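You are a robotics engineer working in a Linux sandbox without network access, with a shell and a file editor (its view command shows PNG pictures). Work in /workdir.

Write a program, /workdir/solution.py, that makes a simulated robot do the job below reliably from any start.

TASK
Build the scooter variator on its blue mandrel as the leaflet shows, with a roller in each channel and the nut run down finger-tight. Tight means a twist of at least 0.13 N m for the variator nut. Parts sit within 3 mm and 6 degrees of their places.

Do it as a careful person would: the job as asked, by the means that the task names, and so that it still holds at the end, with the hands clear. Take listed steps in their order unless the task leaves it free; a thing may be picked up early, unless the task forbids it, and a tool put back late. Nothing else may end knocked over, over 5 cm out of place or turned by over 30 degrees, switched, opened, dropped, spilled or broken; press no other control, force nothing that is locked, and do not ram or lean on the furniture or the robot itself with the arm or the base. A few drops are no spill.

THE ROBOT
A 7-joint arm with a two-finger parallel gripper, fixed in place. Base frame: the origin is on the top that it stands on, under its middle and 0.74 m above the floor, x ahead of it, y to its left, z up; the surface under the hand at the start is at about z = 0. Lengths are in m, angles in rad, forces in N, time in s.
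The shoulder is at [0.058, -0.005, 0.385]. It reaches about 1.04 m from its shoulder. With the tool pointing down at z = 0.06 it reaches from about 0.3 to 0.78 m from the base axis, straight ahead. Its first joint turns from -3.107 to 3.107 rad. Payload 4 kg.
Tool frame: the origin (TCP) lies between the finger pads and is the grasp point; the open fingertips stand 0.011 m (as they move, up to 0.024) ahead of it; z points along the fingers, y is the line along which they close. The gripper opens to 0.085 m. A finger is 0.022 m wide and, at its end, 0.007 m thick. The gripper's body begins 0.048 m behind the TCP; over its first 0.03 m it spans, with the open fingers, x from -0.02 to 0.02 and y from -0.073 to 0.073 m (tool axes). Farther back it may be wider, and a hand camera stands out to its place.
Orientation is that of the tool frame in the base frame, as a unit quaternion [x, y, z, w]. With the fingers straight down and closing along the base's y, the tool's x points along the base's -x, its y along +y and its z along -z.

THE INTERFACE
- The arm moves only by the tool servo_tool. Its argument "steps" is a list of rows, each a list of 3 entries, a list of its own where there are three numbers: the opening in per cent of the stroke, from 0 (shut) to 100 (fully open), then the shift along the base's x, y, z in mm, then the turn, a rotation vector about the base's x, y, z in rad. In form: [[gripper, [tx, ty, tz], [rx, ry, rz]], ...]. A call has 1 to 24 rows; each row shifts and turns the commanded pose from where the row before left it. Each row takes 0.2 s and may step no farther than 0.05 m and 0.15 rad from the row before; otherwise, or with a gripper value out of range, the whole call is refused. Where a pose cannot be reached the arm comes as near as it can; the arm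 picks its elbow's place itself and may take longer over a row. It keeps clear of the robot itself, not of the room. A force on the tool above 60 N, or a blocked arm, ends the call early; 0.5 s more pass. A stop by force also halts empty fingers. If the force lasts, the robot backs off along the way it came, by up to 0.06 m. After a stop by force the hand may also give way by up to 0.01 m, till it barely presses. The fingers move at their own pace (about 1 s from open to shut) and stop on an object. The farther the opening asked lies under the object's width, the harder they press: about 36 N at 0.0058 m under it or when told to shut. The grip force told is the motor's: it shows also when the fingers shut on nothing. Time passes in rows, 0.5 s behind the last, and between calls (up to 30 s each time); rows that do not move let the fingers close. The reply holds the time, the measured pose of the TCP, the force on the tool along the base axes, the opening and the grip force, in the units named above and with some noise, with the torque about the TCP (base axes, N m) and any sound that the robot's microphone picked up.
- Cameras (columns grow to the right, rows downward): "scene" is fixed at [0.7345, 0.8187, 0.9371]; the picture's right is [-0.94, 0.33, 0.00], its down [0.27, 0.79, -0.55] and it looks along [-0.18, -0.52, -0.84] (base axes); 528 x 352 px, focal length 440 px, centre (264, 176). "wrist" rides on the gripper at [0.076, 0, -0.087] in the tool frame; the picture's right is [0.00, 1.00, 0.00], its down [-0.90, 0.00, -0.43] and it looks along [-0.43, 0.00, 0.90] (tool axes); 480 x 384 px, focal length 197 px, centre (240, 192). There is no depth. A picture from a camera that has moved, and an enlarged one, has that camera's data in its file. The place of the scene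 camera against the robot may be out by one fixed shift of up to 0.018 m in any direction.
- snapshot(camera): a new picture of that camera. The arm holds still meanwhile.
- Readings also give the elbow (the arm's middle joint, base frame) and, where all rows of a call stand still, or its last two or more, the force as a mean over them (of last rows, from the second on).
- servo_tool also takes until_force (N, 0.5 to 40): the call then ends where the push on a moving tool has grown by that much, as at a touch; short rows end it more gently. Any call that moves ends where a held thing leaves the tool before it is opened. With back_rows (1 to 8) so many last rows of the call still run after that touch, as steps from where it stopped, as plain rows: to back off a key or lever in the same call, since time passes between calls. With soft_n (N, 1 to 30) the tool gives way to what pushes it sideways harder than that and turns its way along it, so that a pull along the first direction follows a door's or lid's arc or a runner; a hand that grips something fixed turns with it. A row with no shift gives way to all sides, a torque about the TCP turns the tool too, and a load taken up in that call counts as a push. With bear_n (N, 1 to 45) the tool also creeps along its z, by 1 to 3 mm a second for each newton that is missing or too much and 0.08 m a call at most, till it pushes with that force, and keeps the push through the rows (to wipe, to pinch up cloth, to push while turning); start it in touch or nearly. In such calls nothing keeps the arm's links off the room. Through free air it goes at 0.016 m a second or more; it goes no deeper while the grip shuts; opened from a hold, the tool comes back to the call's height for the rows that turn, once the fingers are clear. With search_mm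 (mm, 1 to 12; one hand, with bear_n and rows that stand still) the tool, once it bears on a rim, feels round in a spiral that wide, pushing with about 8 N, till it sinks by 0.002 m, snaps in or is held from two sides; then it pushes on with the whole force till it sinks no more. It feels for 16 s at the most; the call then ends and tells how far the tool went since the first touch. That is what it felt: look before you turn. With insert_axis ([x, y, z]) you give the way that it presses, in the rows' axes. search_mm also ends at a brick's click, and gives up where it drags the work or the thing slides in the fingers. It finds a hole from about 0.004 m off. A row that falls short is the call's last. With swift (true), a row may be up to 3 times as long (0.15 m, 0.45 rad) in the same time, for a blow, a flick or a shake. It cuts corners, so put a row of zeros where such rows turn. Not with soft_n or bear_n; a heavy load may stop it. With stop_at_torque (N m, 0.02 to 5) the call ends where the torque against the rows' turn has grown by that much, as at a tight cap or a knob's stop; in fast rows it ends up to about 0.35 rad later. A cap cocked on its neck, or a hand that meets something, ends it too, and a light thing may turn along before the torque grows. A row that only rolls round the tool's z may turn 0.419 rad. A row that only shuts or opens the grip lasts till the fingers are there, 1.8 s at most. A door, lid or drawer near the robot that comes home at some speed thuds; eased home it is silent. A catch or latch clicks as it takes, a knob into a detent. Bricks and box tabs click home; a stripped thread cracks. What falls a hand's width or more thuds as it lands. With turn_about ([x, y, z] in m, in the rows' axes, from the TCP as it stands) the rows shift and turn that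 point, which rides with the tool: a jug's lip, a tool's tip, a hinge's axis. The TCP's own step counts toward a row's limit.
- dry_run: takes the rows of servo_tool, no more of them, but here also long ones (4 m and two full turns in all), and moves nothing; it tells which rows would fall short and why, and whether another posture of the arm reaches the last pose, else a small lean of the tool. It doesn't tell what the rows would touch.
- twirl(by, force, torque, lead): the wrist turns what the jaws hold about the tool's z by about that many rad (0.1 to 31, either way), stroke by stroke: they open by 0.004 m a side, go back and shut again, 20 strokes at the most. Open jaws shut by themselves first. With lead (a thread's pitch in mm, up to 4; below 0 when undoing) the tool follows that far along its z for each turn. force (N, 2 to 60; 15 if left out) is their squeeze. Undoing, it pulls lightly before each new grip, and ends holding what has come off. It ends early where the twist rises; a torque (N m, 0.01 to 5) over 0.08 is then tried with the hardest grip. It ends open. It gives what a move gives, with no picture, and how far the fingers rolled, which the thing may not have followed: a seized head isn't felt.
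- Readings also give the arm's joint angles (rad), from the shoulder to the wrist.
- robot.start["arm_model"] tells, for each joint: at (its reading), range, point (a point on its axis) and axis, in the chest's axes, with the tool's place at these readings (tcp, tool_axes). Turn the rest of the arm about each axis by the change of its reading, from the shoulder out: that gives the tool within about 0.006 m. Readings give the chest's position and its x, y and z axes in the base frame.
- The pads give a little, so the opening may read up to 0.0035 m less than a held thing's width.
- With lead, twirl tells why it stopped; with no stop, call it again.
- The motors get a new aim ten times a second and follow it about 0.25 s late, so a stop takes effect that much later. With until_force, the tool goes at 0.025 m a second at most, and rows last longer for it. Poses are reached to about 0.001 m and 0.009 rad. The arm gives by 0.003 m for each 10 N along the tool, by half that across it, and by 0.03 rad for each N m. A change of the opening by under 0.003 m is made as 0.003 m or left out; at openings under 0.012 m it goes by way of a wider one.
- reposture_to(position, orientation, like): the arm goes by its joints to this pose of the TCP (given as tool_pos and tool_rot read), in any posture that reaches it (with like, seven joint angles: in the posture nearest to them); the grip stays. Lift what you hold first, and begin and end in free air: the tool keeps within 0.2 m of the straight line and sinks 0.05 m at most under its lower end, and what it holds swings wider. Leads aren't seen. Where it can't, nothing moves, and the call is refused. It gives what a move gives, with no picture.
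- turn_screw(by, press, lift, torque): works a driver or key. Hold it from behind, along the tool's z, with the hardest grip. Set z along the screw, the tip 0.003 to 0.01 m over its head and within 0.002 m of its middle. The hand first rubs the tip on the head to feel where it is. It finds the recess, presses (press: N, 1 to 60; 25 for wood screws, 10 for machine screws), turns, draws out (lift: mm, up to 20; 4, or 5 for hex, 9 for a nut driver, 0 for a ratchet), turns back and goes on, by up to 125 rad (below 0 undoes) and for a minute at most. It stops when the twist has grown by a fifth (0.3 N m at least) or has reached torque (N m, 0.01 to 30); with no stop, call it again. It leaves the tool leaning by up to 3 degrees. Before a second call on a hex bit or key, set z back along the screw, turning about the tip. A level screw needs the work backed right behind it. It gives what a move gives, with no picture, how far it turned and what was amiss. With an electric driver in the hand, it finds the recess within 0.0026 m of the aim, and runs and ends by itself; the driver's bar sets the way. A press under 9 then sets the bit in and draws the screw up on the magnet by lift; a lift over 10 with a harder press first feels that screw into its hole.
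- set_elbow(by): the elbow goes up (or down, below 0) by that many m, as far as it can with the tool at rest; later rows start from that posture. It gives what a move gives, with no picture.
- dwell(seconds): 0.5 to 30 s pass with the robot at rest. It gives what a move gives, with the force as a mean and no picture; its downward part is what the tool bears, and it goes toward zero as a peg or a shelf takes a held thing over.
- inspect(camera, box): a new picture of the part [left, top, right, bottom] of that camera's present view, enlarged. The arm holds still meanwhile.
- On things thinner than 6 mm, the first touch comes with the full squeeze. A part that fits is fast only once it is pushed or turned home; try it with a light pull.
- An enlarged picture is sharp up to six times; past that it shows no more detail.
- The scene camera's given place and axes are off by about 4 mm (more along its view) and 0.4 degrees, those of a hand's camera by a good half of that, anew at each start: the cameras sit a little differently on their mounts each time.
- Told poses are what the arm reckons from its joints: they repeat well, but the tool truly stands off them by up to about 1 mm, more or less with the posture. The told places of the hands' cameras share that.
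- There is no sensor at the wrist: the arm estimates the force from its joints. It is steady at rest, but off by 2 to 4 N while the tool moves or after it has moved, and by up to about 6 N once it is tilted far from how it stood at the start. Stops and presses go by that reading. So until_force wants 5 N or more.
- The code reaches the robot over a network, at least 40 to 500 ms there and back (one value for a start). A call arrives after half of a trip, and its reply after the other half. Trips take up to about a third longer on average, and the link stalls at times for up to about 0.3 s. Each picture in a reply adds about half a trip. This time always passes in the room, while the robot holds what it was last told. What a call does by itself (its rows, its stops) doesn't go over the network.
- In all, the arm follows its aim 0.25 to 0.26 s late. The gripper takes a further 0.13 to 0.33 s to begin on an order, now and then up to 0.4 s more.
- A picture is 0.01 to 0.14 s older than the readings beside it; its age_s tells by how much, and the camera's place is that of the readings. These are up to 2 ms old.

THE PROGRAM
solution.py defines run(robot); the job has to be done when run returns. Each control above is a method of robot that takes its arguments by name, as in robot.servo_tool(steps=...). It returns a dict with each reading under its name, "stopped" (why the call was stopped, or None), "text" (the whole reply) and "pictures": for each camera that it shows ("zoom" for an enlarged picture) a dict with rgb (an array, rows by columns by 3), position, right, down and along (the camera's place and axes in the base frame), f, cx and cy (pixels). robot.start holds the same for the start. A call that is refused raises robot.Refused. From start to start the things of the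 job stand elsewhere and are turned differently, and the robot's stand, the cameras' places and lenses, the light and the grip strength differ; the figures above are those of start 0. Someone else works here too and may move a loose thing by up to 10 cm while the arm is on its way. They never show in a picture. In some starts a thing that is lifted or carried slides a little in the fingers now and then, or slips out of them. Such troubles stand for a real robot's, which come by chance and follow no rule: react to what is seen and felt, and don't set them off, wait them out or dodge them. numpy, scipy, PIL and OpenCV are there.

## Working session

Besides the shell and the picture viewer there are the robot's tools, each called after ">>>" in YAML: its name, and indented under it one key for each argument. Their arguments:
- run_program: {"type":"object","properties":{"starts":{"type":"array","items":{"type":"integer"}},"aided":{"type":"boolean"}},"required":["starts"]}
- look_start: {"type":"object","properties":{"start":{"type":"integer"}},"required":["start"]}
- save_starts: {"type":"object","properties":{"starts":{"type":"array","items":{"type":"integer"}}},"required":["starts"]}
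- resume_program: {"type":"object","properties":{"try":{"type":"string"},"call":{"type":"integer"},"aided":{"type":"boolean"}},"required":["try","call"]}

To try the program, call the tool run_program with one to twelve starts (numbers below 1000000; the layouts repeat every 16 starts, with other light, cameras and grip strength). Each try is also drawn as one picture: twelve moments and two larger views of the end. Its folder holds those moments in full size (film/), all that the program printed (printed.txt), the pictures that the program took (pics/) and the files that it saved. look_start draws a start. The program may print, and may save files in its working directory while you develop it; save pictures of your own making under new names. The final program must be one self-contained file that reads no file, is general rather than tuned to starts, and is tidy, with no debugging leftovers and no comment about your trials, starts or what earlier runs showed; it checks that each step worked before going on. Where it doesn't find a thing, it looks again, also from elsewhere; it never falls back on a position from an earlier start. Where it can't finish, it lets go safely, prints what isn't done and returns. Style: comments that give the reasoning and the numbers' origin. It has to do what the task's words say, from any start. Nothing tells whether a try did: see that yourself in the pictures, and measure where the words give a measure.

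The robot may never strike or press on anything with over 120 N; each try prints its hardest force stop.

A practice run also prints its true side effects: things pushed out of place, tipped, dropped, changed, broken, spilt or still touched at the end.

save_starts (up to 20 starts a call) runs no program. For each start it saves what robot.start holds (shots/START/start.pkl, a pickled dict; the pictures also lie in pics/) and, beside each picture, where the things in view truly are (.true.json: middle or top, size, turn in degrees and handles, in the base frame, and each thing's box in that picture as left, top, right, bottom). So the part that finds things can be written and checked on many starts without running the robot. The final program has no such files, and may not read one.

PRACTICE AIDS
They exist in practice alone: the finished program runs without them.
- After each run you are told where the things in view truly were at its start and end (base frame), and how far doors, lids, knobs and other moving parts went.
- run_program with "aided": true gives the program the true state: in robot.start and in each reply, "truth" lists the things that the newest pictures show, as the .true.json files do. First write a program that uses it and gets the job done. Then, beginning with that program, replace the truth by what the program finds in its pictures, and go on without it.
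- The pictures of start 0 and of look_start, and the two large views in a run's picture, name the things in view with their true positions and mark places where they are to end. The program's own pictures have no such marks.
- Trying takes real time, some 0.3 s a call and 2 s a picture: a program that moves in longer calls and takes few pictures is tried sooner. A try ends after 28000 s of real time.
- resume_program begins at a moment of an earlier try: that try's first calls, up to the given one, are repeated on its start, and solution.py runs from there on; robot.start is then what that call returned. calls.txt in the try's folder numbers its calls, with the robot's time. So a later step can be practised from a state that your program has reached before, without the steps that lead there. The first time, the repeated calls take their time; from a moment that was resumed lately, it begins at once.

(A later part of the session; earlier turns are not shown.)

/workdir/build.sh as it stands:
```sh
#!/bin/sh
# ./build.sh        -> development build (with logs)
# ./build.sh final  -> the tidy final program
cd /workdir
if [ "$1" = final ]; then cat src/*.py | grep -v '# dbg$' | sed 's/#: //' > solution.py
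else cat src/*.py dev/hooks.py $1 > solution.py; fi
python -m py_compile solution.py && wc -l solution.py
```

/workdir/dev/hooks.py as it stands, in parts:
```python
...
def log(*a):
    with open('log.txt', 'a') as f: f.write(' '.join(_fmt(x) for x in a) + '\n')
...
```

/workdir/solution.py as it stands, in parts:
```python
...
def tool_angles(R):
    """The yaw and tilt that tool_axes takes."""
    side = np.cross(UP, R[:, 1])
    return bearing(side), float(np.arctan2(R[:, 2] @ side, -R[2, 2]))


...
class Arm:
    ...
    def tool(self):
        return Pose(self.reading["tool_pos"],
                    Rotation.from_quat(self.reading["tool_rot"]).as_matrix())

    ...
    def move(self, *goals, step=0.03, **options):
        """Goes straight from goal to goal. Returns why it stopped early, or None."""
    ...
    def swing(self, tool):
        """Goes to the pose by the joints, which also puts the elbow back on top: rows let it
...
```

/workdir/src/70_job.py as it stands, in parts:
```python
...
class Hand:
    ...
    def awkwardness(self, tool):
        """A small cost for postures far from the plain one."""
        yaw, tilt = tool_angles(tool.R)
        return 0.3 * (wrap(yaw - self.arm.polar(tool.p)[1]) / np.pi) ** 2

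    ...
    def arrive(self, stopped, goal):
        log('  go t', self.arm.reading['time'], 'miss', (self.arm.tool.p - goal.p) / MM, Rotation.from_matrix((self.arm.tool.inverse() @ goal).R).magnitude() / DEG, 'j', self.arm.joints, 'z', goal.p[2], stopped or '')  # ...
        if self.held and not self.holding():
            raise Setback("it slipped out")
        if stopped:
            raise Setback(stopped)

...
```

```bash
cd /workdir && sed -n 1420,1850p solution.py
```

```text
            if self.arm.aim.p[2] > level + under + 0.05:
                continue
            self.rise(level + under)
            there = self.creep(goal)
            tool = Pose(self.arm.aim.p, goal.R)
            if not turned and self.can_swing(tool):
                self.arrive(self.arm.swing(tool), tool)
                turned = True
            if there and turned:
                return True
        return False

    def travel(self, goal):
        """Straight up, across by the joints and straight down to the goal."""
        if self.held and self.carry(goal):
            return self.go(goal)
        above = None
        for height in TRAVEL_HEIGHTS:
            above = self.arm.overhead(goal, height) or above
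            if not above:
                raise Setback("the place is out of reach")
            self.rise(height)
            if self.can_swing(above):
                break
        self.arrive(self.arm.swing(above), above)
        if np.linalg.norm(above.p - goal.p) > 0.001:
            self.go(goal)

    def rise(self, height, step=0.03):
        tool = self.arm.aim
        if tool.p[2] < height - 0.005:
            self.go(self.arm.overhead(tool, height) or tool.shifted(UP * (height - tool.p[2])),
                    step=step)

    def go(self, goal, step=0.03):
        self.arrive(self.arm.move(goal, step=step), goal)

    def arrive(self, stopped, goal):
        if self.held and not self.holding():
            raise Setback("it slipped out")
        if stopped:
            raise Setback(stopped)

    def lower(self, goal, force=TOUCH):
        """Moves gently toward the goal till something is touched. Returns the height left."""
        self.arm.move(goal, step=0.005, until_force=force)
        self.arrive(None, goal)
        return self.arm.tool.p[2] - goal.p[2]

    def holding(self):
        """The pads give by up to 3.5 mm; empty jaws go on shutting."""
        return self.arm.width > self.grip.width - 0.004

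    def view(self, point, slant, distance, side=0.0):
        """Brings the camera to see the point from that distance, about so far from the vertical,
        and if it can from that side (0 is the robot's)."""
        azimuth, things = self.arm.polar(point)[1], self.obstacles()
        options = []
        wanted = np.sin(slant) * heading(azimuth + side) - np.cos(slant) * UP
        for swing, tilt, off in itertools.product(range(-135, 136, 45), range(-25, 46, 10),
                                                  (0, 14, 28)):
            R = tool_axes(azimuth + swing * DEG, tilt * DEG)
            angle = (tilt + off) * DEG - CAMERA_DIP
            along = np.sin(angle) * heading(azimuth + swing * DEG) - np.cos(angle) * UP
            cost = 500 * np.linalg.norm(along - wanted) + abs(swing) / 2 + abs(tilt - 10) + off
            options.append((cost, Pose(point - distance * along - R @ CAMERA_AT, R)))
        for _, tool in sorted(options, key=lambda option: option[0]):
            if self.crowding(tool, self.arm.width, things) < 0.01 and self.within_reach(tool):
                return self.travel(tool)
        raise Setback("there is no room to look at it")

    def glance(self):
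        picture = self.eye.wide()
        self.bench.sight(picture, self.bodies())
        return picture

    def sweep(self, azimuth, spread, twist=0.0):
        """Takes overlapping pictures from 0.52 m up, in three arcs about the robot."""
        pictures, arcs = [], ((0.33, 0, 32), (0.47, 11, 22), (0.61, 24, 17))
        for ring, (radius, tilt, step) in enumerate(arcs):
            count = int(spread * (1 - 0.2 * ring) / (step * DEG) + 0.5)
            for k in range(-count, count + 1)[::1 - 2 * (ring % 2)]:
                at = azimuth + k * step * DEG + twist / 3
                R = tool_axes(at + twist, tilt * DEG)
                tool = Pose(self.arm.at_polar(radius, at, 0.52) - R @ CAMERA_AT, R)
                if self.within_reach(tool):
                    with suppress(Setback):      # a picture from short of the aim will do as well
                        self.travel(tool)
                    pictures.append(self.glance())
        return pictures

    def look_round_mandrel(self):
        """What lies close to the stack is hidden by it from most sides."""
        for side in (0, 1.3, 2.6, -2.6, -1.3):
            with suppress(Setback):
                self.view(self.mandrel.p + 0.03 * UP, 25 * DEG, 0.36, side)
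                self.glance()

    def measure(self, picture, part, near):
        """Fits the part, lying in any of its ways, within 16 mm of a point."""
        fits = [Fit(part, upright(near))]
        for rank, stance in enumerate(stances(part)):
            seen_at = picture.on_plane(picture.project(near), stance.apply(part.middle)[2])
            start = stance.shifted(seen_at * LEVEL)
            if MANDREL.distance(self.mandrel.local([*seen_at[:2], 0.004])[None]) < 0:
                start = start.shifted(PLATE_TOP * UP)
            for guess in search(picture, part, lying_ways(part, start), 0.016, self.fixed()):
                fit = refine([picture], part, guess, ON_BENCH, self.fixed())
                fit.worth -= 0.1 * abs(fit.worth) * (rank > 0)
                fits.append(fit)
        level = best_fit(fits)
        if part in (DOG, FINNED, SLIDING, RAMP) and level.share < 0.85:
            # A disc that has fallen may lean on whatever it fell on.
            guesses = [part.stance(turn(heading(side) * lean * DEG) @ level.pose.R)
                       .shifted(level.middle * LEVEL)
                       for side in np.arange(0, 360, 45) * DEG for lean in (6, 12, 19)]
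            for guess in search(picture, part, guesses, 0.012, self.fixed()):
                fit = refine([picture], part, guess, ASLANT, self.fixed())
                fit.worth -= 0.15 * abs(fit.worth)
                fits += [fit] * (fit.pose.lean > 3 * DEG)
        return best_fit(fits)

    def locate(self, part, picture, point, reach, side):
        """Fits a part that may have fallen on or against something, in any attitude. Its matches
        in one picture slide along the line of sight till they match in a second one, too."""
        self.view(point, 35 * DEG, 0.26, side)
        pictures, fits = [picture, self.eye.close(point, reach + part.radius + 0.01)], []
        attitudes = [pose.R for stance in stances(part) for pose in lying_ways(part, stance)]
        attitudes += list(Rotation.random(300, random_state=0).as_matrix())     # 15 degrees apart
        guesses = [Pose(point - R @ part.middle, R) for R in attitudes]
        twins = [pose.apply(part.corners) for other, pose in self.built if other is part]
        for first, second in (pictures, pictures[::-1]):
            hue = self.bench.hue_mask(first, part) & ~first.silhouette(twins)
            hue = ndimage.binary_opening(hue, iterations=2)
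            within = ndimage.binary_dilation(hue, iterations=6)
            for guess in search(first, part, guesses, reach, keep=12, within=within):
                sight = unit(guess.apply(part.middle) - first.camera.p)
                slid = [guess.shifted(sight * depth * MM) for depth in np.arange(-30, 31, 1.5)]
                for pose in search(second, part, slid, 0.001, keep=1):
                    # Which edges show depends on the pose, so it is fitted twice.
                    pose = refine(pictures, part, pose, ANYHOW, self.fixed()).pose
                    fits.append(refine(pictures, part, pose, ANYHOW, self.fixed()))
        fit = best_fit([fit for fit in fits if self.plausible(pictures, fit)])
        if fit and not self.on_stack(fit.middle):
            # A slight lean hardly shows from afar, and lying level is the likelier.
            level = self.measure(picture, part, fit.middle).pose
            level = refine(pictures, part, level, ON_BENCH, self.fixed())
            fit = level if level.worth > 0.85 * fit.worth else fit
        return fit

    def plausible(self, pictures, fit):
        """Whether the fit has edges and hue enough, and lies in neither the bench nor the stack."""
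        part, corners = fit.part, fit.pose.apply(fit.part.corners)
        # A few edges that peep out from behind the stack prove nothing.
        edges = fit.share > 0.58 and fit.worth > 0.06 * part.spacing * len(part.points)
        # From above, glare bleaches the polished shim. But the finned face's hub has its shape.
        hue = part is SHIM and not self.on_stack(fit.middle) or any(
            self.bench.hue_share(picture, fit, self.fixed()) > 0.3 for picture in pictures)
        sunk = min(other.distance(pose.local(corners)).min() for other, pose in self.fixed())
        return edges and hue and min(sunk, corners[:, 2].min()) > -0.003

    def look_on(self, part, point, reach, side):
        """Returns the part's fit and the picture if it lies or hangs on something within reach
        of the point and 30 mm of its height."""
        with suppress(Setback):
            self.view(point, 10 * DEG, 0.26, side + np.pi)
            picture = self.eye.close(point, reach + 0.015)
            fit = self.locate(part, picture, point, reach, side)
            # Off the stack lie other parts too, so a fit there has to be beyond doubt.
            if fit and (self.on_stack(fit.middle) or fit.share > 0.75):
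                return fit, picture
        return None

    def perches(self, part, round_):
        """What the part may have fallen on, each as a point and a reach. The stack is searched at
        once for what was lost over it, and only late for what isn't known to be lost at all."""
        first_round = 0 if self.left_by_stack() else 2 if self.left_at is None else 1
        if round_ >= first_round:
            # A ring that cocks does so at the shaft's taper, 0.124 m up.
            height = 0.124 if round_ % 2 else self.stack_top() - 0.005
            reach = STACK if self.pose_of(FINNED) else 0.08      # to the plate's corners
            yield np.array([*self.mandrel.p[:2], height]), reach
        if round_ >= max(first_round, 1) and part.radius < 0.03:
            yield from ((disc.p + 0.01 * UP, disc.kind.radius)
                        for disc in self.bench.near(self.mandrel.p, 0.45)
                        if disc.kind.radius > 0.05)

    def examine(self, part, sighting, side):
        """Looks closely at a sighting. Returns the part's fit and the picture if that is it."""
        slant, outward = 15 * DEG, self.outward(sighting.p)
        if outward is not None:
            inward = bearing(-outward) - self.arm.polar(sighting.p)[1]
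            slant, side = 30 * DEG, inward + wrap(side) / 4
        self.view(sighting.p, slant, 0.33, side)
        self.glance()
        if sighting not in self.bench.sightings:
            return None
        picture = self.eye.close(sighting.p, part.radius + 0.03)
        fit = self.measure(picture, part, sighting.p)
        rivals = [self.measure(picture, other, sighting.p) for other in LOOKS if other is not part
                  and misfit(other, sighting.features) < misfit(part, sighting.features) + 8]
        # The other kits, which have like parts, begin about 0.4 m from the mandrel.
        far = flat_distance(fit.middle, self.mandrel.p)
        if self.left_at is not None:
            far = min(far, 0.3 + flat_distance(fit.middle, self.left_at))
        enough = np.interp(far, [0.3, 0.5], [0.58, 0.75])
        best = max(each.share for each in (fit, *rivals))
        if (self.left_at is not None or sighting.setbacks) and part.radius < 0.03 and best < 0.8:
            tumbled = self.locate(part, picture, sighting.p, 0.02, side + 0.8)
            if tumbled and tumbled.share > max(0.65, enough, best):
                return tumbled, picture
        sure = fit.share > enough and best_fit([fit, *rivals]) is fit
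        return (fit, picture) if sure and self.plausible([picture], fit) else None

    def find(self, part):
        """Returns the part's fit and the picture that this came from."""
        near = self.mandrel.p if self.left_at is None else self.left_at
        for round_ in range(4):
            for point, reach in self.perches(part, round_):
                if found := self.look_on(part, point, reach, 1.3 * (-1) ** (round_ // 2)):
                    # What was gone for twice in vain may be a phantom: then the bench comes first.
                    tries = sum(flat_distance(p, found[0].middle) < 0.01 for p in self.perched)
                    if round_ or tries < 2:
                        self.perched.append(found[0].middle)
                        return found
            tried = []
            while len(tried) < 4 + 2 * round_:
                untried = [s for s in self.bench.candidates(part, near) if s not in tried]
                if not untried:
                    break
                sighting = untried[0]
                tried.append(sighting)
                with suppress(Setback):
                    if found := self.examine(part, sighting, 2.0 * (round_ + sighting.setbacks)):
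                        self.bench.claim(found[0])
                        return found
                sighting.setbacks += 1
            self.look_round_mandrel()
            spread, twist = (55 + 15 * round_) * DEG, 0.5 * (-1) ** round_
            self.sweep(self.arm.polar(self.mandrel.p)[1], spread, twist)
        raise GiveUp(f"no {part.name} was found")

    def choose_grip(self, fit, further, rest=()):
        """The best grip that has room. further gives the cost of building the part in from a
        grip; where that can't be done, the grip only serves to set the part down elsewhere."""
        outward, ways, rated = self.outward(fit.middle), [], []
        if outward is None or flat_distance(fit.middle, self.mandrel.p) > STACK + fit.part.radius:
            ways.append((HOVER * UP, [0], [*self.obstacles(fit), *rest]))
        if outward is not None:      # from under the stack's rim the way leads out sideways
            ways.append((0.04 * outward + 0.03 * UP, np.linspace(0, 1, 5),
                         [*self.obstacles(fit, under=True), *rest]))
        for grip in sorted(grips(fit), key=self.plain_cost):
            cost, crowding = self.plain_cost(grip), np.inf
            if len(rated) >= 6 and cost > rated[5][0]:
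                break
            if self.crowding(grip.tool, grip.width, ways[-1][2]) == np.inf:
                continue
            for (way, stations, things), play in itertools.product(ways, (0.012, 0.006)):
                tight = 0.5 * (play < 0.01) + max(
                    self.crowding(grip.tool.shifted(way * k), grip.width + play, things)
                    for k in stations)
                if tight < crowding:
                    crowding, grip.opening, grip.way_out = tight, grip.width + play, way
            if crowding == np.inf:
                continue
            if grip.turn_over is None:
                onward = further(grip)
                if onward == np.inf:
                    grip.turn_over, onward = 0.0, DETOUR
                cost += onward
            rated = sorted([*rated, (cost + crowding, grip)], key=lambda pair: pair[0])
        for cost, grip in rated:
            if self.within_reach(grip.tool):
                return grip
            self.balked.append(grip.tool)
        return None

    def plain_cost(self, grip):
        tilt = tool_angles(grip.tool.R)[1]
        cost = grip.cost + self.awkwardness(grip.tool)
        cost += 3 * sum(flat_distance(tool.p, grip.tool.p) < 0.015
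                        and np.linalg.norm(tool.R - grip.tool.R) < 0.4 for tool in self.balked)
        if grip.turn_over:
            return cost + abs(abs(tilt) - 45 * DEG)
        return cost + (tilt / (30 * DEG)) ** 2 + DETOUR * (grip.turn_over is not None)

    def look_closer(self, fit):
        """From just over the part, its size also tells whether it lies on a rack, 5 to 8 mm up."""
        part = fit.part
        picture = self.eye.close(fit.middle, part.radius + 0.015)

        def fits(lift, spread):
            start = fit.pose.shifted(lift * UP)
            return [refine([picture], part, guess, spread, self.fixed())
                    for guess in search(picture, part, [start], 0.006, self.fixed(), keep=2)]

        raised = [new for new in fits(0.006, ASLANT) if new.middle[2] > fit.middle[2] + 0.004]
        again = best_fit(fits(0, ASLANT if slant_of(part, fit.pose).any() else ON_BENCH) + raised)
        if not again or again.share < 0.6:
            raise Setback("it isn't where it was")
        return again

    def take(self, fit, grip):
        """Looks again from just over the part, grips it and lifts it."""
        part = fit.part
        # Till it has worked, this counts against the grip and against the view of the part.
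        self.balked.append(grip.tool)
        for sighting in self.bench.near(fit.middle, part.radius + 0.004):
            sighting.setbacks += 1
        self.arm.set_width(grip.opening)
        self.travel(grip.tool.shifted(grip.way_out))
        again = self.look_closer(fit)
        change = again.pose @ fit.pose.inverse()
        if part.period == 0 and abs(fit.pose.R[2, 2]) > 0.7:
            tool = grip.tool.shifted(again.middle - fit.middle)
        else:
            tool = grip.tool.turned(change.yaw * UP, fit.middle).shifted(again.middle - fit.middle)
        self.go(tool.shifted(0.6 * grip.way_out))
        if self.lower(tool.shifted(-grip.press * UP)) > grip.press + 0.0013:
            raise Setback("the fingers met something")
        self.grip = grip
        self.arm.set_width(0.0)
        if not grip.least - 0.004 < self.arm.width < grip.width + 0.0015:
            raise Setback("the fingers didn't close on it")
        if grip.least < grip.width:
            grip.width = self.arm.width
        self.balked.pop()
        self.bench.forget(again.middle, part.radius + 0.004)
        pose = self.arm.tool.inverse() @ righted(part, again.pose)
        self.held = Fit(part, pose.shifted([0, -pose.apply(part.middle)[1], 0]))
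        lifted = self.arm.aim.shifted(grip.way_out)
        self.go(self.arm.overhead(lifted, 0.0) or lifted, step=0.012)

    def look_in_hand(self):
        """Measures how the part sits between the fingers, where it may have slid or swung."""
        part = self.held.part
        picture = self.eye.close(self.arm.tool.apply(self.held.middle), part.radius + 0.01)
        tool, expected = picture.tool, picture.tool @ self.held.pose
        middle, across = expected.apply(part.middle), tool.R[:, 1]
        look = partial(search, picture, part, others=self.fixed())

        def improved(best, guesses):
            fits = [refine([picture], part, guess, IN_HAND, self.fixed()) for guess in guesses]
            # Whatever else it does, it stays midway between the jaws.
            return best_fit([best, *(fit for fit in fits
                                     if abs((fit.middle - tool.p) @ across) < 0.0014)])

        slid = [expected.shifted(-UP * depth * MM) for depth in range(-4, 15)]
        fit = improved(Fit(part, expected),
                       [expected, *look(slid, 0.0008), *look([expected], 0.006, keep=2)])
        swung = [fit.pose.turned(across * angle * DEG, tool.apply(0.02 * UP))
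                 for angle in range(-18, 19, 3)]
        fit = improved(fit, look(swung, 0.002, keep=2))
        fit = improved(fit, look(spun(part, fit.pose), 0.002, keep=2))
        if fit.share < 0.35:
            raise Setback("it can't be made out in the fingers")
        # One picture tells distance only by size, good to 0.15 mm of the radius. So along the
        # line of sight, what was known before counts too; the height only if it hasn't slid.
        sight, moved = fit.middle - picture.camera.p, fit.middle - middle
        has_slid = abs(np.cross(unit(sight), moved) @ across) > 0.0012
        pull = sight / np.array([0.0007, 0.0007, 0.005 if has_slid else 0.0003]) ** 2
        back = (pull @ moved) / (pull @ sight + (part.radius / 0.00015) ** 2)
        change = tool.inverse() @ fit.pose.shifted(-back * sight)
        self.held = Fit(part, change)
        return picture

    def let_go(self):
        self.arm.set_width(self.grip.width + 0.004)
        self.held = None

    def clear_places(self, tilt):
        """Tool poses of that tilt for setting the held part down, roomy and near ones first."""
        part, held, things, spots = self.held.part, self.held.pose, self.obstacles(), []
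        if part in self.rests:       # it is gripped best from there
            place, rails = self.rests[part]
            tools = [upright(place, yaw) @ held.inverse() for yaw in np.arange(0, 360, 10) * DEG]
            rated = [(self.crowding(tool, self.grip.width + 0.005, things + rails)
                      + self.awkwardness(tool), tool) for tool in tools]
            yield from (tool for cost, tool in sorted(rated, key=lambda pair: pair[0])
                        if cost < np.inf and self.within_reach(tool))
        azimuths = self.arm.polar(self.mandrel.p)[1] + np.arange(-0.9, 0.9, 0.06)
        for radius, azimuth in itertools.product(np.arange(0.32, 0.66, 0.03), azimuths):
            spot = self.arm.at_polar(radius, azimuth, 0.005)
            # Tall things stand off farther, since the hand is wider than its fingers.
            room = min(self.bench.gap(spot[None]), self.bench.gap(spot[None] + 0.07 * UP) - 0.07,
                       flat_distance(spot, self.mandrel.p) - 0.11,
                       *(other.distance(pose.local(spot[None]))[0] for other, pose in things))
            if room > part.radius + 0.01:
                far = sum(flat_distance(spot, to) for to in (self.mandrel.p, self.arm.aim.p))
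                merit = min(room - part.radius, 0.05) - 0.05 * (far + abs(radius - 0.5))
                spots.append((merit, spot))
        for _, spot in sorted(spots, key=lambda option: -option[0]):
            for swing in (0, np.pi / 2, -np.pi / 2):
                R = tool_axes(self.arm.polar(spot)[1] + swing, tilt)
                # Whichever is lower, the part or the fingertips, comes down on the bench.
                points = np.vstack([held.apply(part.corners), hand_points(self.grip.width)])
                tool = Pose([*(spot - R @ self.held.middle)[:2], -(points @ R[2]).min()], R)
                if (self.crowding(tool.shifted(0.001 * UP), self.grip.width + 0.005, things) < 1
                        and self.within_reach(tool)):
                    yield tool

    def handy(self, tool):
        """Whether the held part, let go of in that pose, could be taken in a proper grip."""
        things = self.obstacles()
        return any(grip.turn_over != 0 and self.crowding(grip.tool, grip.opening, things) < 2
                   and self.arm.overhead(grip.tool, TRAVEL_HEIGHTS[0])
                   for grip in grips(Fit(self.held.part, tool @ self.held.pose)))

    def put_aside(self):
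        """Sets the held part down where there is room all round, turned over if its grip says
        so. Failing that, it goes back to where it came from."""
        part, tilt = self.held.part, tool_angles(self.grip.tool.R)[1] + (self.grip.turn_over or 0)
        for last_try in (False, True):
            places, spare = itertools.tee(itertools.islice(self.clear_places(tilt), 24))
            tool, way_out = next(filter(self.handy, places), None) or next(spare, None), HOVER * UP
            if not tool:
                tool, way_out = self.grip.tool, self.grip.way_out
                self.balked.append(tool)
            self.travel(tool.shifted(way_out))
            # A part that has slid touches a few mm early; over 8 mm early, something lies there.
            if self.lower(tool.shifted(-0.002 * UP)) < 0.01 or last_try:
                break
            self.bench.note_rack(tool.apply(self.held.middle))
            self.go(tool.shifted(way_out), step=0.012)
        self.left_at = self.arm.tool.apply(self.held.middle)
        self.bench.expect(part, self.left_at, 1.0)
        self.let_go()
        self.go(tool.shifted(way_out), step=0.012)


# ---------------------------------------------------------------------------------------------
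```

```bash
cd /workdir && sed -n 1850,2300p solution.py
```

```text
# ---------------------------------------------------------------------------------------------
# The job
# ---------------------------------------------------------------------------------------------

# How high over the bench each part's underside sits when it is built in: the mandrel's shoulder
# and then the parts' lengths. The sliding face goes round the boss.
SEATS = {DOG: 0.0245, FINNED: 0.034, SHIM: 0.065, BOSS: 0.067, SLIDING: 0.067, RAMP: 0.098,
         COLLAR: 0.115, WASHER: 0.127, NUT: 0.1365}
NUT_TRAVEL = 0.007       # from the start of the thread, where the nut comes to rest, to the washer
# In the sliding face's frame: a roller at the inner end of its channel, and a guide on its post.
ROLLER_SEAT = Pose([0.0277, 0.0075, 0.021], turn([np.pi / 2, 0, 0]))
GUIDE_SEAT = Pose([0.04715, 0, 0.0269])
ON_SHAFT = (0.0005, 0.0005, 0.0003, 0.002, 0.002, 0.05)      # spreads of a fit
ALONG_SHAFT = (0.0005, 0.0005, 0.003, 0.01, 0.01, 0.1)
IN_POCKET = (0.001, 0.001, 0.002, 0.05, 0.05, 0.05)
THREAD_PITCH = 1.25      # mm; from the turns that it takes to the washer
NUT_TORQUE = 0.25        # N m; about twice the 0.13 that is asked for


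class Job(Hand):
    """The steps of the leaflet."""

    def __init__(self, robot):
        super().__init__(robot)
        self.bias = np.zeros(3)      # from where the shaft is seen to where it is felt

    def find_mandrel(self):
        """Looks for the blue plate, first where the scene camera is aimed."""
        scene = told_camera(self.arm.robot.start["pictures"]["scene"])
        azimuth = self.arm.polar(scene.p - scene.R[:, 2] * scene.p[2] / scene.R[2, 2])[1]
        for swing in (0, 0.4, -0.4, -0.8, 0.8, 0.2, -0.2, -1.2, 1.2):
            R = tool_axes(azimuth + swing, 12 * DEG)
            tool = Pose(self.arm.at_polar(0.46, azimuth + swing, 0.52) - R @ CAMERA_AT, R)
            if not self.within_reach(tool):
                continue
            with suppress(Setback):
                self.travel(tool)
            picture, cell = self.eye.wide(), 0.002
            self.bench.learn_colour([picture])
            origin = picture.camera.p[:2] - 250 * cell
            colour = picture.on_grid(picture.chroma - self.bench.chroma, origin, cell, 500, 0.009)
            blue = ndimage.binary_closing(Bench.hues(colour)["blue"], iterations=6)
            labels, count = ndimage.label(blue)
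            fits = []
            for label in range(1, count + 1):
                cells = np.argwhere(labels == label)[:, ::-1].astype(np.float32)
                if 0.005 < len(cells) * cell ** 2 < 0.014:         # the plate covers 0.011 m^2
                    guess = upright([*(origin + np.array(cv2.minAreaRect(cells)[0]) * cell), 0])
                    if picture.shows(drum(guess.p, 0.05, 0.03)).all():
                        fits += [refine([picture], MANDREL, pose, (0.01, 0.01, 0.01, 0.01, 0.01, 1))
                                 for pose in search(picture, MANDREL, spun(MANDREL, guess), 0.015)]
            fit = best_fit(fits)
            if fit and fit.share > SURE:
                return upright(fit.pose.p * LEVEL, fit.pose.yaw)
        raise GiveUp("the mandrel wasn't found")

    def map_bench(self, pictures):
        self.bench.sightings = []
        for picture in pictures:
            picture.camera = picture.told @ self.eye.mount
            self.bench.sight(picture, self.bodies())
        self.bench.chart(pictures, self.bodies())

    def calibrate_camera(self):
        """Looks at the mandrel with the hand turned every way, from near and far."""
        azimuth, pictures, fits = self.arm.polar(self.mandrel.p)[1], [], []
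        aim = self.mandrel.p + MANDREL.middle
        views = ((0, 25, 0.27), (70, 25, 0.35), (140, 0, 0.28), (100, 0, 0.22), (0, 0, 0.35),
                 (0, -15, 0.22), (-100, 0, 0.22), (-140, 0, 0.28), (-70, 25, 0.35), (0, 10, 0.23))
        for swing, tilt, distance in views:
            R = tool_axes(azimuth + swing * DEG, tilt * DEG)
            tool = Pose(aim - R @ (CAMERA_AT + distance * self.eye.told.R[:, 2]), R)
            if self.crowding(tool, STROKE, self.obstacles()) > 0 or not self.within_reach(tool):
                continue
            with suppress(Setback):
                self.travel(tool)
            picture = self.eye.close(aim, 0.085)
            fit = best_fit([refine([picture], MANDREL, pose, (0.01, 0.01, 0.01, 0.01, 0.01, 0.1))
                            for pose in search(picture, MANDREL, [self.mandrel], 0.02)])
            if fit and fit.share > SURE:
                pictures.append(picture)
                fits.append(fit)
        if len(fits) < 4:
            raise GiveUp("the mandrel can't be made out")
        self.eye.mount, self.mandrel = calibrate(pictures, fits)

    def get_bearings(self):
        self.mandrel = self.find_mandrel()
        pictures = self.sweep(self.arm.polar(self.mandrel.p)[1], 55 * DEG)
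        self.bench.learn_colour(pictures)
        self.map_bench(pictures)
        self.calibrate_camera()
        self.map_bench(pictures)

    def identify(self, sighting):
        """The fit of the small part that was sighted, or None."""
        unlike = partial(misfit, features=sighting.features)
        for part in sorted((ROLLER, GUIDE, BOSS, COLLAR, NUT), key=unlike):
            if unlike(part) < 16 and (found := self.examine(part, sighting, 0.0)):
                return found[0]
        return None

    def move_aside(self, fit):
        """Returns whether the part could be taken and set down where there is room."""
        grip = self.choose_grip(fit, lambda grip: 0.0)
        if grip:
            self.take(fit, grip)
            self.put_aside()
        return bool(grip)

    def make_room(self):
        """The stack will overhang the plate: small parts that it would box in are moved first."""
        stack = [(part, upright(self.mandrel.p + SEATS[part] * UP))
                 for part in (FINNED, SLIDING, RAMP)]
        for sighting in self.bench.near(self.mandrel.p, STACK + 0.045):
            with suppress(Setback):
                if fit := self.identify(sighting):
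                    self.built = stack
                    later = self.choose_grip(fit, lambda grip: 0.0)
                    self.built = []
                    if not later or later.turn_over == 0:
                        self.move_aside(fit)
            self.recover()

    def free(self, fit):
        """Moves the nearest small neighbour of a part that the fingers can't get at."""
        left_at, self.left_at = self.left_at, None
        for sighting in self.bench.near(fit.middle, fit.part.radius + 0.07):
            with suppress(Setback):
                if sighting.overlaps(fit):
                    sighting.setbacks += 2       # its own; a twin with more room comes first
                elif (neighbour := self.identify(sighting)) and self.move_aside(neighbour):
                    break
            self.recover()
        self.left_at = left_at

    def follow_turn(self, pictures):
        """The sliding face and the ramp plate turn freely on the shaft: measures how they stand."""
        centre = self.mandrel.p
        load = [(self.held.part, self.arm.tool @ self.held.pose)] if self.held else []
        for part in filter(self.pose_of, (RAMP, SLIDING)):
            others = [(other, pose) for other, pose in self.fixed() if other is not part]
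            covered = others + load
            yaws, spread = self.pose_of(part).yaw + np.arange(-6, 6.1, 1.5) * DEG, ON_SHAFT
            if part is RAMP and self.pose_of(GUIDE):     # guides cover its notches and tie it on
                yaws, spread = [self.pose_of(SLIDING).yaw], (*ON_SHAFT[:5], 0.002)
            at = [*centre[:2], self.mandrel.p[2] + SEATS[part]]
            fit = best_fit([refine(pictures, part, upright(at, yaw), spread, covered, (4, 3, 2))
                            for yaw in yaws])
            if fit.share > SURE:
                centre = fit.pose.p
                self.built = [*others[1:], (part, upright(centre, fit.pose.yaw))]

    def leaflet_yaw(self):
        """The leaflet's view from above has one post over the middle of the plate's far side."""
        across = self.mandrel.R[:, 1]
        return bearing(across * np.sign(across @ (self.mandrel.p - self.arm.shoulder)))

    def seats(self, part):
        """The poses in which the part may be built in next."""
        if part in (ROLLER, GUIDE):
            angles = range(30, 360, 60) if part is ROLLER else range(0, 360, 120)
            seats = [self.pose_of(SLIDING) @ upright([0, 0, 0], angle * DEG)
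                     @ (ROLLER_SEAT if part is ROLLER else GUIDE_SEAT) for angle in angles]
            return [seat for seat in seats if all(flat_distance(seat.p, pose.p) > 0.015
                                                  for other, pose in self.built if other is part)]
        if part is SLIDING:
            yaws = self.leaflet_yaw() + np.arange(3) * 120 * DEG
        elif part is RAMP:
            yaws = self.pose_of(SLIDING).yaw + np.arange(3) * 120 * DEG
        else:
            yaws = self.mandrel.yaw + np.arange(11, 360, 30) * DEG
        # Washer and nut have only 1 mm of play, about the arm's own error. So the shaft's place is
        # taken from the ramp plate, as last seen from where the hand is now.
        axis = (self.pose_of(RAMP) or self.mandrel).p
        return [upright([*axis[:2], self.mandrel.p[2] + SEATS[part]], yaw) for yaw in yaws]

    def placings(self, part, held, width):
        """For a part held so: (cost, its seat, the tool's pose to let go in), best first."""
        options = []
        for seat in self.seats(part):
            if part is ROLLER:
                # The fingers are too wide for the channel: they stop 1.5 mm over its ribs and as
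                # far from the hub, and the roller drops in.
                outward, tools = seat.R[:, 0], []
                tips = seat.apply(part.middle) + 0.0028 * outward + 0.0025 * UP
                for swing in (0, np.pi):
                    tool = fingertips_at(tips, seat.yaw + swing, 0.0, width)
                    off = (tips - (tool @ held).apply(part.middle)) * LEVEL
                    tools.append(tool.shifted(off - min(off @ outward, 0.001) * outward))
            else:
                tools = [seat @ held.inverse()]
            for tool in tools:
                points = self.mandrel.local(tool.apply(hand_points(width)))
                points = points[np.hypot(points[:, 0], points[:, 1]) < 0.02]
                # The palm must not come down on the shaft, nor the fingers on the hub under the
                # shim, which is as wide as that. The part slides the rest of the way.
                fall = 0.008 * (part is SHIM)
                while len(points) and MANDREL.distance(points + fall * UP).min() < 0.0012:
                    fall += 0.002
                tool = tool.shifted((fall + 0.002 * (fall > 0)) * UP)
                cost = self.crowding(tool, width + 0.005, []) + self.awkwardness(tool) + 10 * fall
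                stretched = self.arm.posture(tool.shifted(0.1 * UP)) is None
                if stretched or (fall and part in (ROLLER, GUIDE)):
                    cost = np.inf
                options.append((cost, seat, tool))
        return sorted(options, key=lambda option: option[0])

    def fetch(self, part):
        """Ends holding the part so that it can be built in."""
        for _ in range(5):
            fit, picture = self.find(part)
            pose, rails = righted(part, fit.pose), self.rails_under(fit, picture)

            def further(grip):
                held = grip.tool.inverse() @ pose
                if part is NUT and abs(tool_angles(grip.tool.R)[1]) > 1 * DEG:
                    return np.inf        # it is run down by turning about the tool's own axis
                if part in self.rests and not rails:
                    return np.inf        # held by its very edge, it would swing on the shaft
                # In the fingers, a guide shows its place better from the slot's side.
                blind = part is GUIDE and held.R[0, 0] < 0
                return self.placings(part, held, grip.width)[0][0] + 0.6 * blind

            grip = self.choose_grip(fit, further, rails)
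            if not grip:
                self.free(fit)
                raise Setback("there is no room for the fingers")
            self.take(fit, grip)
            if grip.turn_over is None:
                return
            self.put_aside()
        raise Setback("it doesn't come to lie right")

    def rails_under(self, fit, picture):
        """Shim and washer lie on two rails, which the fingers have to stay beside."""
        if fit.part not in (SHIM, WASHER) or abs(fit.pose.p[2] - REST_HEIGHT) > 0.002:
            return []
        cover = [(fit.part, fit.pose)]
        guesses = spun(REST, upright(fit.pose.p * LEVEL))
        rest = best_fit([refine([picture], REST, pose, ON_BENCH, cover)
                         for pose in search(picture, REST, guesses, 0.003, cover)])
        if not rest:
            raise Setback("its rails can't be made out")
        self.rests[fit.part] = fit.pose.p, [(REST, rest.pose)]
        self.bench.note_rack(fit.middle)
        return [(REST, rest.pose)]

    def put_in(self):
        """Lowers the held part into its place. Returns that place."""
        part, on_shaft = self.held.part, self.held.part in SEATS
        _, seat, tool = min(
            self.placings(part, self.held.pose, self.grip.width),
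            key=lambda option: option[0] + 5 * flat_distance(option[1].p, self.arm.aim.p))
        entry = self.mandrel.p[2] + MANDREL.height if on_shaft else seat.p[2] + 0.015
        nudge = self.bias * on_shaft

        def at_height(tool, z):
            return tool.shifted(UP * (z - (tool @ self.held.pose).p[2]))

        def remoteness(tool):
            here = self.arm.aim
            return np.linalg.norm(tool.R - here.R) + 100 * flat_distance(tool.p, here.p)

        self.travel(at_height(tool, entry + 0.012))
        for attempt in range(5):
            picture = self.look_in_hand()
            if self.pose_of(SLIDING):
                self.follow_turn([picture, self.eye.close(self.mandrel.p + 0.1 * UP, 0.06)])
            _, seat, placing = min(self.placings(part, self.held.pose, self.grip.width),
                                   key=lambda option: remoteness(option[2]))
            # A ring that has missed the shaft was tipped up on the side where the shaft is. With
            # no such hint, the aim goes round from the third try on. The arm errs by about 1 mm.
            lean, grope = (self.arm.tool @ self.held.pose).R[:, 2] * LEVEL, 0.0
            if attempt and on_shaft and np.linalg.norm(lean) > 1.3 * DEG:
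                nudge = nudge - 0.0008 * unit(lean)
            elif attempt > 1:
                grope = 0.001 * heading(attempt * 2.5)
            tool = placing.shifted(nudge + grope)
            force = TOUCH if part is NUT else min(10 + 3 * attempt, 20) + 5 * (part is GUIDE)
            self.go(at_height(tool, entry + 0.005))
            if (part is GUIDE and not self.pose_of(GUIDE)
                    and self.lower(at_height(tool, entry - 0.0055), force) < 0.0015):
                # Once on its post, the first guide turns the sliding face to match the notch.
                lag = wrap(self.pose_of(RAMP).yaw - self.pose_of(SLIDING).yaw, RAMP.period)
                tool = tool.turned(lag * UP, self.mandrel.p)
                self.go(at_height(tool, entry - 0.0065))
            # What can be led all the way is pressed on its seat; the arm gives 2 mm at 7 N.
            press = 0.002 * ((tool @ self.held.pose).p[2] < seat.p[2] + 1e-4)
            left = self.lower(tool.shifted(-press * UP), force) - press
            if left < (0.004 if on_shaft else 0.002):
                if part is GUIDE:
                    self.turn_back(tool)
                elif on_shaft:
                    self.learn_bias(part, tool.p - placing.p, self.arm.tool.p - tool.p)
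                return seat
            if part is ROLLER:       # a rib's flat top doesn't pull: the miss is the arm's own
                nudge = (tool.p - self.arm.tool.p) * LEVEL
            self.go(at_height(self.arm.aim, entry + 0.012), step=0.01)
        raise Setback("it won't go into its place")

    def learn_bias(self, part, nudge, pull):
        """A bore has 0.3 mm of play, so the shaft pulls the hand to where it truly stands. Not
        all of the pull is taken over, since the arm also misses by 0.3 mm in free air."""
        self.bias = (nudge + 0.7 * pull) * LEVEL
        if part is RAMP:         # from now on the aim goes by the stack as it is seen
            self.bias -= (self.pose_of(SLIDING).p - self.mandrel.p) * LEVEL

    def turn_back(self, tool):
        """Each touch turns the sliding face a little. The seated guide leads it back."""
        post = bearing((tool @ self.held.pose).p - self.pose_of(SLIDING).p)
        drift = wrap(post - self.leaflet_yaw(), SLIDING.period)
        if abs(drift) > 1.2 * DEG:       # a millimetre at the post; less is lost in the play
            self.go(tool.turned(-drift * UP, self.mandrel.p))

    def back_off(self):
        """Straight up till the fingertips are over the shaft."""
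        self.rise(MANDREL.height + 0.045, step=0.015)

    def check(self, part, seat):
        """Looks for the part in its seat, from aslant, where height shows, and if need be from a
        second side. A roller or guide may be in any free seat. Returns its pose if it is there."""
        middle, small = seat.apply(part.middle), part in (ROLLER, GUIDE)
        side = seat.yaw + np.pi - self.arm.polar(middle)[1] if small else 0.0
        spread = IN_POCKET if small else ALONG_SHAFT
        for swing in (0, 1.2, -1.2):
            try:
                self.view(middle, (20 if part is ROLLER else 35) * DEG, 0.24, side + swing)
            except Setback:
                continue
            picture, fits = self.eye.close(middle, part.radius + 0.02), []
            if small:
                self.follow_turn([picture, self.eye.close(self.mandrel.p + 0.1 * UP, 0.06)])
            for place in self.seats(part) if small else [seat]:
                lifts = [0] if part is ROLLER else np.arange(-3, 21, 1.5)
                guesses = [place.shifted(UP * lift * MM) for lift in lifts]
                if not small:
                    guesses = [turned for guess in guesses for turned in spun(part, guess)]
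                fits += [(refine([picture], part, guess, spread, self.fixed()), place)
                         for guess in search(picture, part, guesses, 0.001, self.fixed())]
            # An empty channel has edges much like a roller's, and a hub like the shim's, but not
            # their hue, with which even the thin shim fills over a third of its outline. A large
            # disc has to show more than its rim, which is like that of the one below.
            least = 0.75 if part.radius > 0.05 else SURE
            fits = [(fit, place) for fit, place in fits if fit.share > least
                    and self.bench.hue_share(picture, fit, self.fixed()) > 0.25]
            if fits:
                fit, place = max(fits, key=lambda pair: pair[0].worth)
                if np.linalg.norm(fit.middle - place.apply(part.middle)) < 0.003:
                    return upright(place.p, fit.pose.yaw) if part in (SLIDING, RAMP) else place
        return None

    def recover(self):
        """Sets down what is still held, or else frees the fingers, and goes up."""
        for _ in range(3):
            with suppress(Setback):
                if self.held and self.holding():
                    self.back_off()
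                    self.put_aside()
                elif self.held:
                    # The first place to look for what has slipped out is right below.
                    self.left_at = self.arm.tool.p * LEVEL
                    if flat_distance(self.left_at, self.mandrel.p) > 0.07:
                        self.bench.expect(self.held.part, self.left_at, 1e-3)
                    self.held = None
                if not self.arm.opening:
                    self.arm.set_width(max(self.arm.width + 0.006, 0.02))
                self.back_off()
                return self.arm.set_width(STROKE)
        raise GiveUp("the arm can't get clear")

    def build_in(self, part):
        self.left_at, self.perched = None, []
        for attempt in range(10):
            try:
                self.fetch(part)
                seat = self.put_in()
                self.let_go()
                self.left_at = seat.p
            except Setback as setback:
                print(f"{part.name}: {setback}")
                seat = None
            self.recover()
            if not seat and self.left_by_stack():
                # What slipped out there, or hung on the shaft, may have slid into its place.
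                seat = min(self.seats(part), key=lambda seat: flat_distance(seat.p, self.left_at))
            place = seat and self.check(part, seat)
            if place:
                return self.built.append((part, place))
        raise GiveUp(f"the {part.name} couldn't be built in")

    def run_nut_down(self):
        """Turns the nut till the twist has risen to the torque in two goes in a row, and makes
        sure that this was on the washer."""
        start = self.built.pop()[1]
        home, left = start.shifted(-NUT_TRAVEL * UP), NUT_TRAVEL
        width = GRIP_WIDTHS[NUT] * MM + 0.008
        for _ in range(3):
            tight, yaw = 0, self.arm.polar(home.p)[1]
            with suppress(Setback):
                self.arm.set_width(width)
                tips = home.p + FINGER_FLOORS[NUT][0] * MM * UP
                self.travel(fingertips_at(tips + 0.03 * UP, yaw, 0.0, width))
                for _ in range(8):
                    yaw = tool_angles(self.arm.aim.R)[0]
                    if self.lower(fingertips_at(tips + left * UP, yaw, 0.0, width)) > 0.002:
                        raise Setback("the fingers met something")
                    reply = self.arm.call("twirl", by=15.0, force=15.0, torque=NUT_TORQUE,
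                                          lead=THREAD_PITCH)
                    left = max(left - reply["fingers rolled"] / (2 * np.pi) * THREAD_PITCH * MM, 0)
                    tight = tight + 1 if "torque asked" in (reply["stopped"] or "") else 0
                    if tight == 2:
                        break
            self.recover()
            if tight == 2 and self.check(NUT, home):
                return self.built.append((NUT, home))
        raise GiveUp("the nut doesn't go down tight")

    def stand_clear(self):
        """Ends with empty fingers, high over the bench."""
        with suppress(Setback, GiveUp, self.arm.robot.Refused):
            if self.mandrel:
                self.recover()
            self.rise(TRAVEL_HEIGHTS[1])


ORDER = [DOG, FINNED, SHIM, BOSS, SLIDING, *[ROLLER] * 6, RAMP, *[GUIDE] * 3, COLLAR, WASHER, NUT]


def run(robot):
    job, steps = Job(robot), [f"fit the {part.name}" for part in ORDER] + ["run the nut down"]
    try:
        job.get_bearings()
        job.make_room()
        for part in ORDER:
            job.build_in(part)
            steps.pop(0)
        job.run_nut_down()
        print("The variator is built and its nut is tight.")
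    except (GiveUp, robot.Refused) as reason:
        print(f"Not finished: {reason}. Still to do: {', '.join(steps)}.")
    finally:
        job.stand_clear()
```

```bash
cd /workdir && cat > dev/unused.py <<'EOF'
import ast, collections
src = open('/workdir/solution.py').read()
tree = ast.parse(src)
loads = collections.Counter()
for n in ast.walk(tree):
    if isinstance(n, ast.Name) and isinstance(n.ctx, ast.Load): loads[n.id] += 1
    if isinstance(n, ast.Attribute) and isinstance(n.ctx, ast.Load): loads[n.attr] += 1
for n in ast.walk(tree):
    if isinstance(n, (ast.FunctionDef, ast.ClassDef)) and not loads[n.name] and not n.name.startswith('__'):
        print('unused def', n.name, n.lineno)
    if isinstance(n, ast.Attribute) and isinstance(n.ctx, ast.Store) and not loads[n.attr]:
        print('unused attr', n.attr, n.lineno)
    if isinstance(n, ast.FunctionDef):
        l = {m.id for m in ast.walk(n) if isinstance(m, ast.Name) and isinstance(m.ctx, ast.Load)}
        s = {m.id for m in ast.walk(n) if isinstance(m, ast.Name) and isinstance(m.ctx, ast.Store)}
        s |= {a.arg for a in n.args.args}
        for name in s - l - {'_', 'self'}:
            print('unused local', name, 'in', n.name, n.lineno)
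for n in tree.body:
    if isinstance(n, ast.Assign):
        for t in n.targets:
            for m in ast.walk(t):
                if isinstance(m, ast.Name) and not loads[m.id]: print('unused global', m.id)
    if isinstance(n, (ast.Import, ast.ImportFrom)):
        for a in n.names:
            if not loads[a.asname or a.name]: print('unused import', a.name)
EOF
python dev/unused.py; grep -n "arrive(" src/*.py dev/hooks.py dev/drop.py; grep -n -A8 "def arrive" src/70_job.py; grep -n -A6 "def build_in" src/80_job.py; grep -n -i -E "open\(|pickle|truth|debug|dbg|log\(|print\(" solution.py
```

```text
unused def run 2279
unused local tilt in awkwardness 1368
unused local goal in arrive 1457
unused local attempt in build_in 2221
src/70_job.py:158:                self.arrive(self.arm.swing(tool), tool)
src/70_job.py:176:        self.arrive(self.arm.swing(above), above)
src/70_job.py:187:        self.arrive(self.arm.move(goal, step=step), goal)
src/70_job.py:189:    def arrive(self, stopped, goal):
src/70_job.py:201:        self.arrive(None, goal)
189:    def arrive(self, stopped, goal):
190-        log('  go t', self.arm.reading['time'], 'miss', (self.arm.tool.p - goal.p) / MM, Rotation.from_matrix((self.arm.tool.inverse() @ goal).R).magnitude() / DEG, 'j', self.arm.joints, 'z', goal.p[2], stopped or '')  # dbg
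191-        if self.held and not self.holding():
192-            raise Setback("it slipped out")
193-        if stopped:
194-            raise Setback(stopped)
195-
196-    def lower(self, goal, force=TOUCH):
197-        """Moves gently toward the goal till something is touched. Returns the height left."""
386:    def build_in(self, part):
387-        self.left_at, self.perched = None, []
388-        for attempt in range(10):
389-            log('==', part.name, attempt, 't', self.arm.reading['time'])  # dbg
390-            try:
391-                self.fetch(part)
392-                seat = self.put_in()
621:        """log(red / green) and log(blue / green), which light and shade leave alone."""
622:        log = np.log(cv2.GaussianBlur(self.rgb, (0, 0), 0.8) + 4)
935:        paler = np.log((green + 4.0) / (cv2.medianBlur(green, 91) + 4.0))
963:        layers = np.dstack([picture.chroma - self.chroma, np.log(picture.smooth.mean(2) + 4),
2230:                print(f"{part.name}: {setback}")
2288:        print("The variator is built and its nut is tight.")
2290:        print(f"Not finished: {reason}. Still to do: {', '.join(steps)}.")
```

```bash
cd /workdir && python - <<'EOF'
import re
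p='src/70_job.py'; s=open(p).read()
s=s.replace("self.arrive(self.arm.swing(tool), tool)","self.arrive(self.arm.swing(tool))")
s=s.replace("self.arrive(self.arm.swing(above), above)","self.arrive(self.arm.swing(above))")
s=s.replace("self.arrive(self.arm.move(goal, step=step), goal)","self.arrive(self.arm.move(goal, step=step))")
s=s.replace("""    def arrive(self, stopped, goal):
""","""    def arrive(self, stopped=None):
        \"\"\"After each move: checks that the part is still held and that the arm got there.\"\"\"
        goal = self.arm.aim  # dbg
""")
s=s.replace("self.arrive(None, goal)","self.arrive()")
s=s.replace("""        yaw, tilt = tool_angles(tool.R)
        return 0.3 * (wrap""","""        yaw = tool_angles(tool.R)[0]
        return 0.3 * (wrap""")
open(p,'w').write(s)
p='src/80_job.py'; s=open(p).read()
s=s.replace("""        for attempt in range(10):
            log('==', part.name, attempt,""","""        for _ in range(10):
            log('==', part.name, _,""")
open(p,'w').write(s)
EOF
./build.sh final && python dev/unused.py && awk 'length>100' solution.py | wc -l && grep -n -B1 -A8 "def arrive" solution.py && cp solution.py /workdir/dev/final_v1.py
```

```text
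2293 solution.py
unused def run 2280
0
1456-
1457:    def arrive(self, stopped=None):
1458-        """After each move: checks that the part is still held and that the arm got there."""
1459-        if self.held and not self.holding():
1460-            raise Setback("it slipped out")
1461-        if stopped:
1462-            raise Setback(stopped)
1463-
1464-    def lower(self, goal, force=TOUCH):
1465-        """Moves gently toward the goal till something is touched. Returns the height left."""
```

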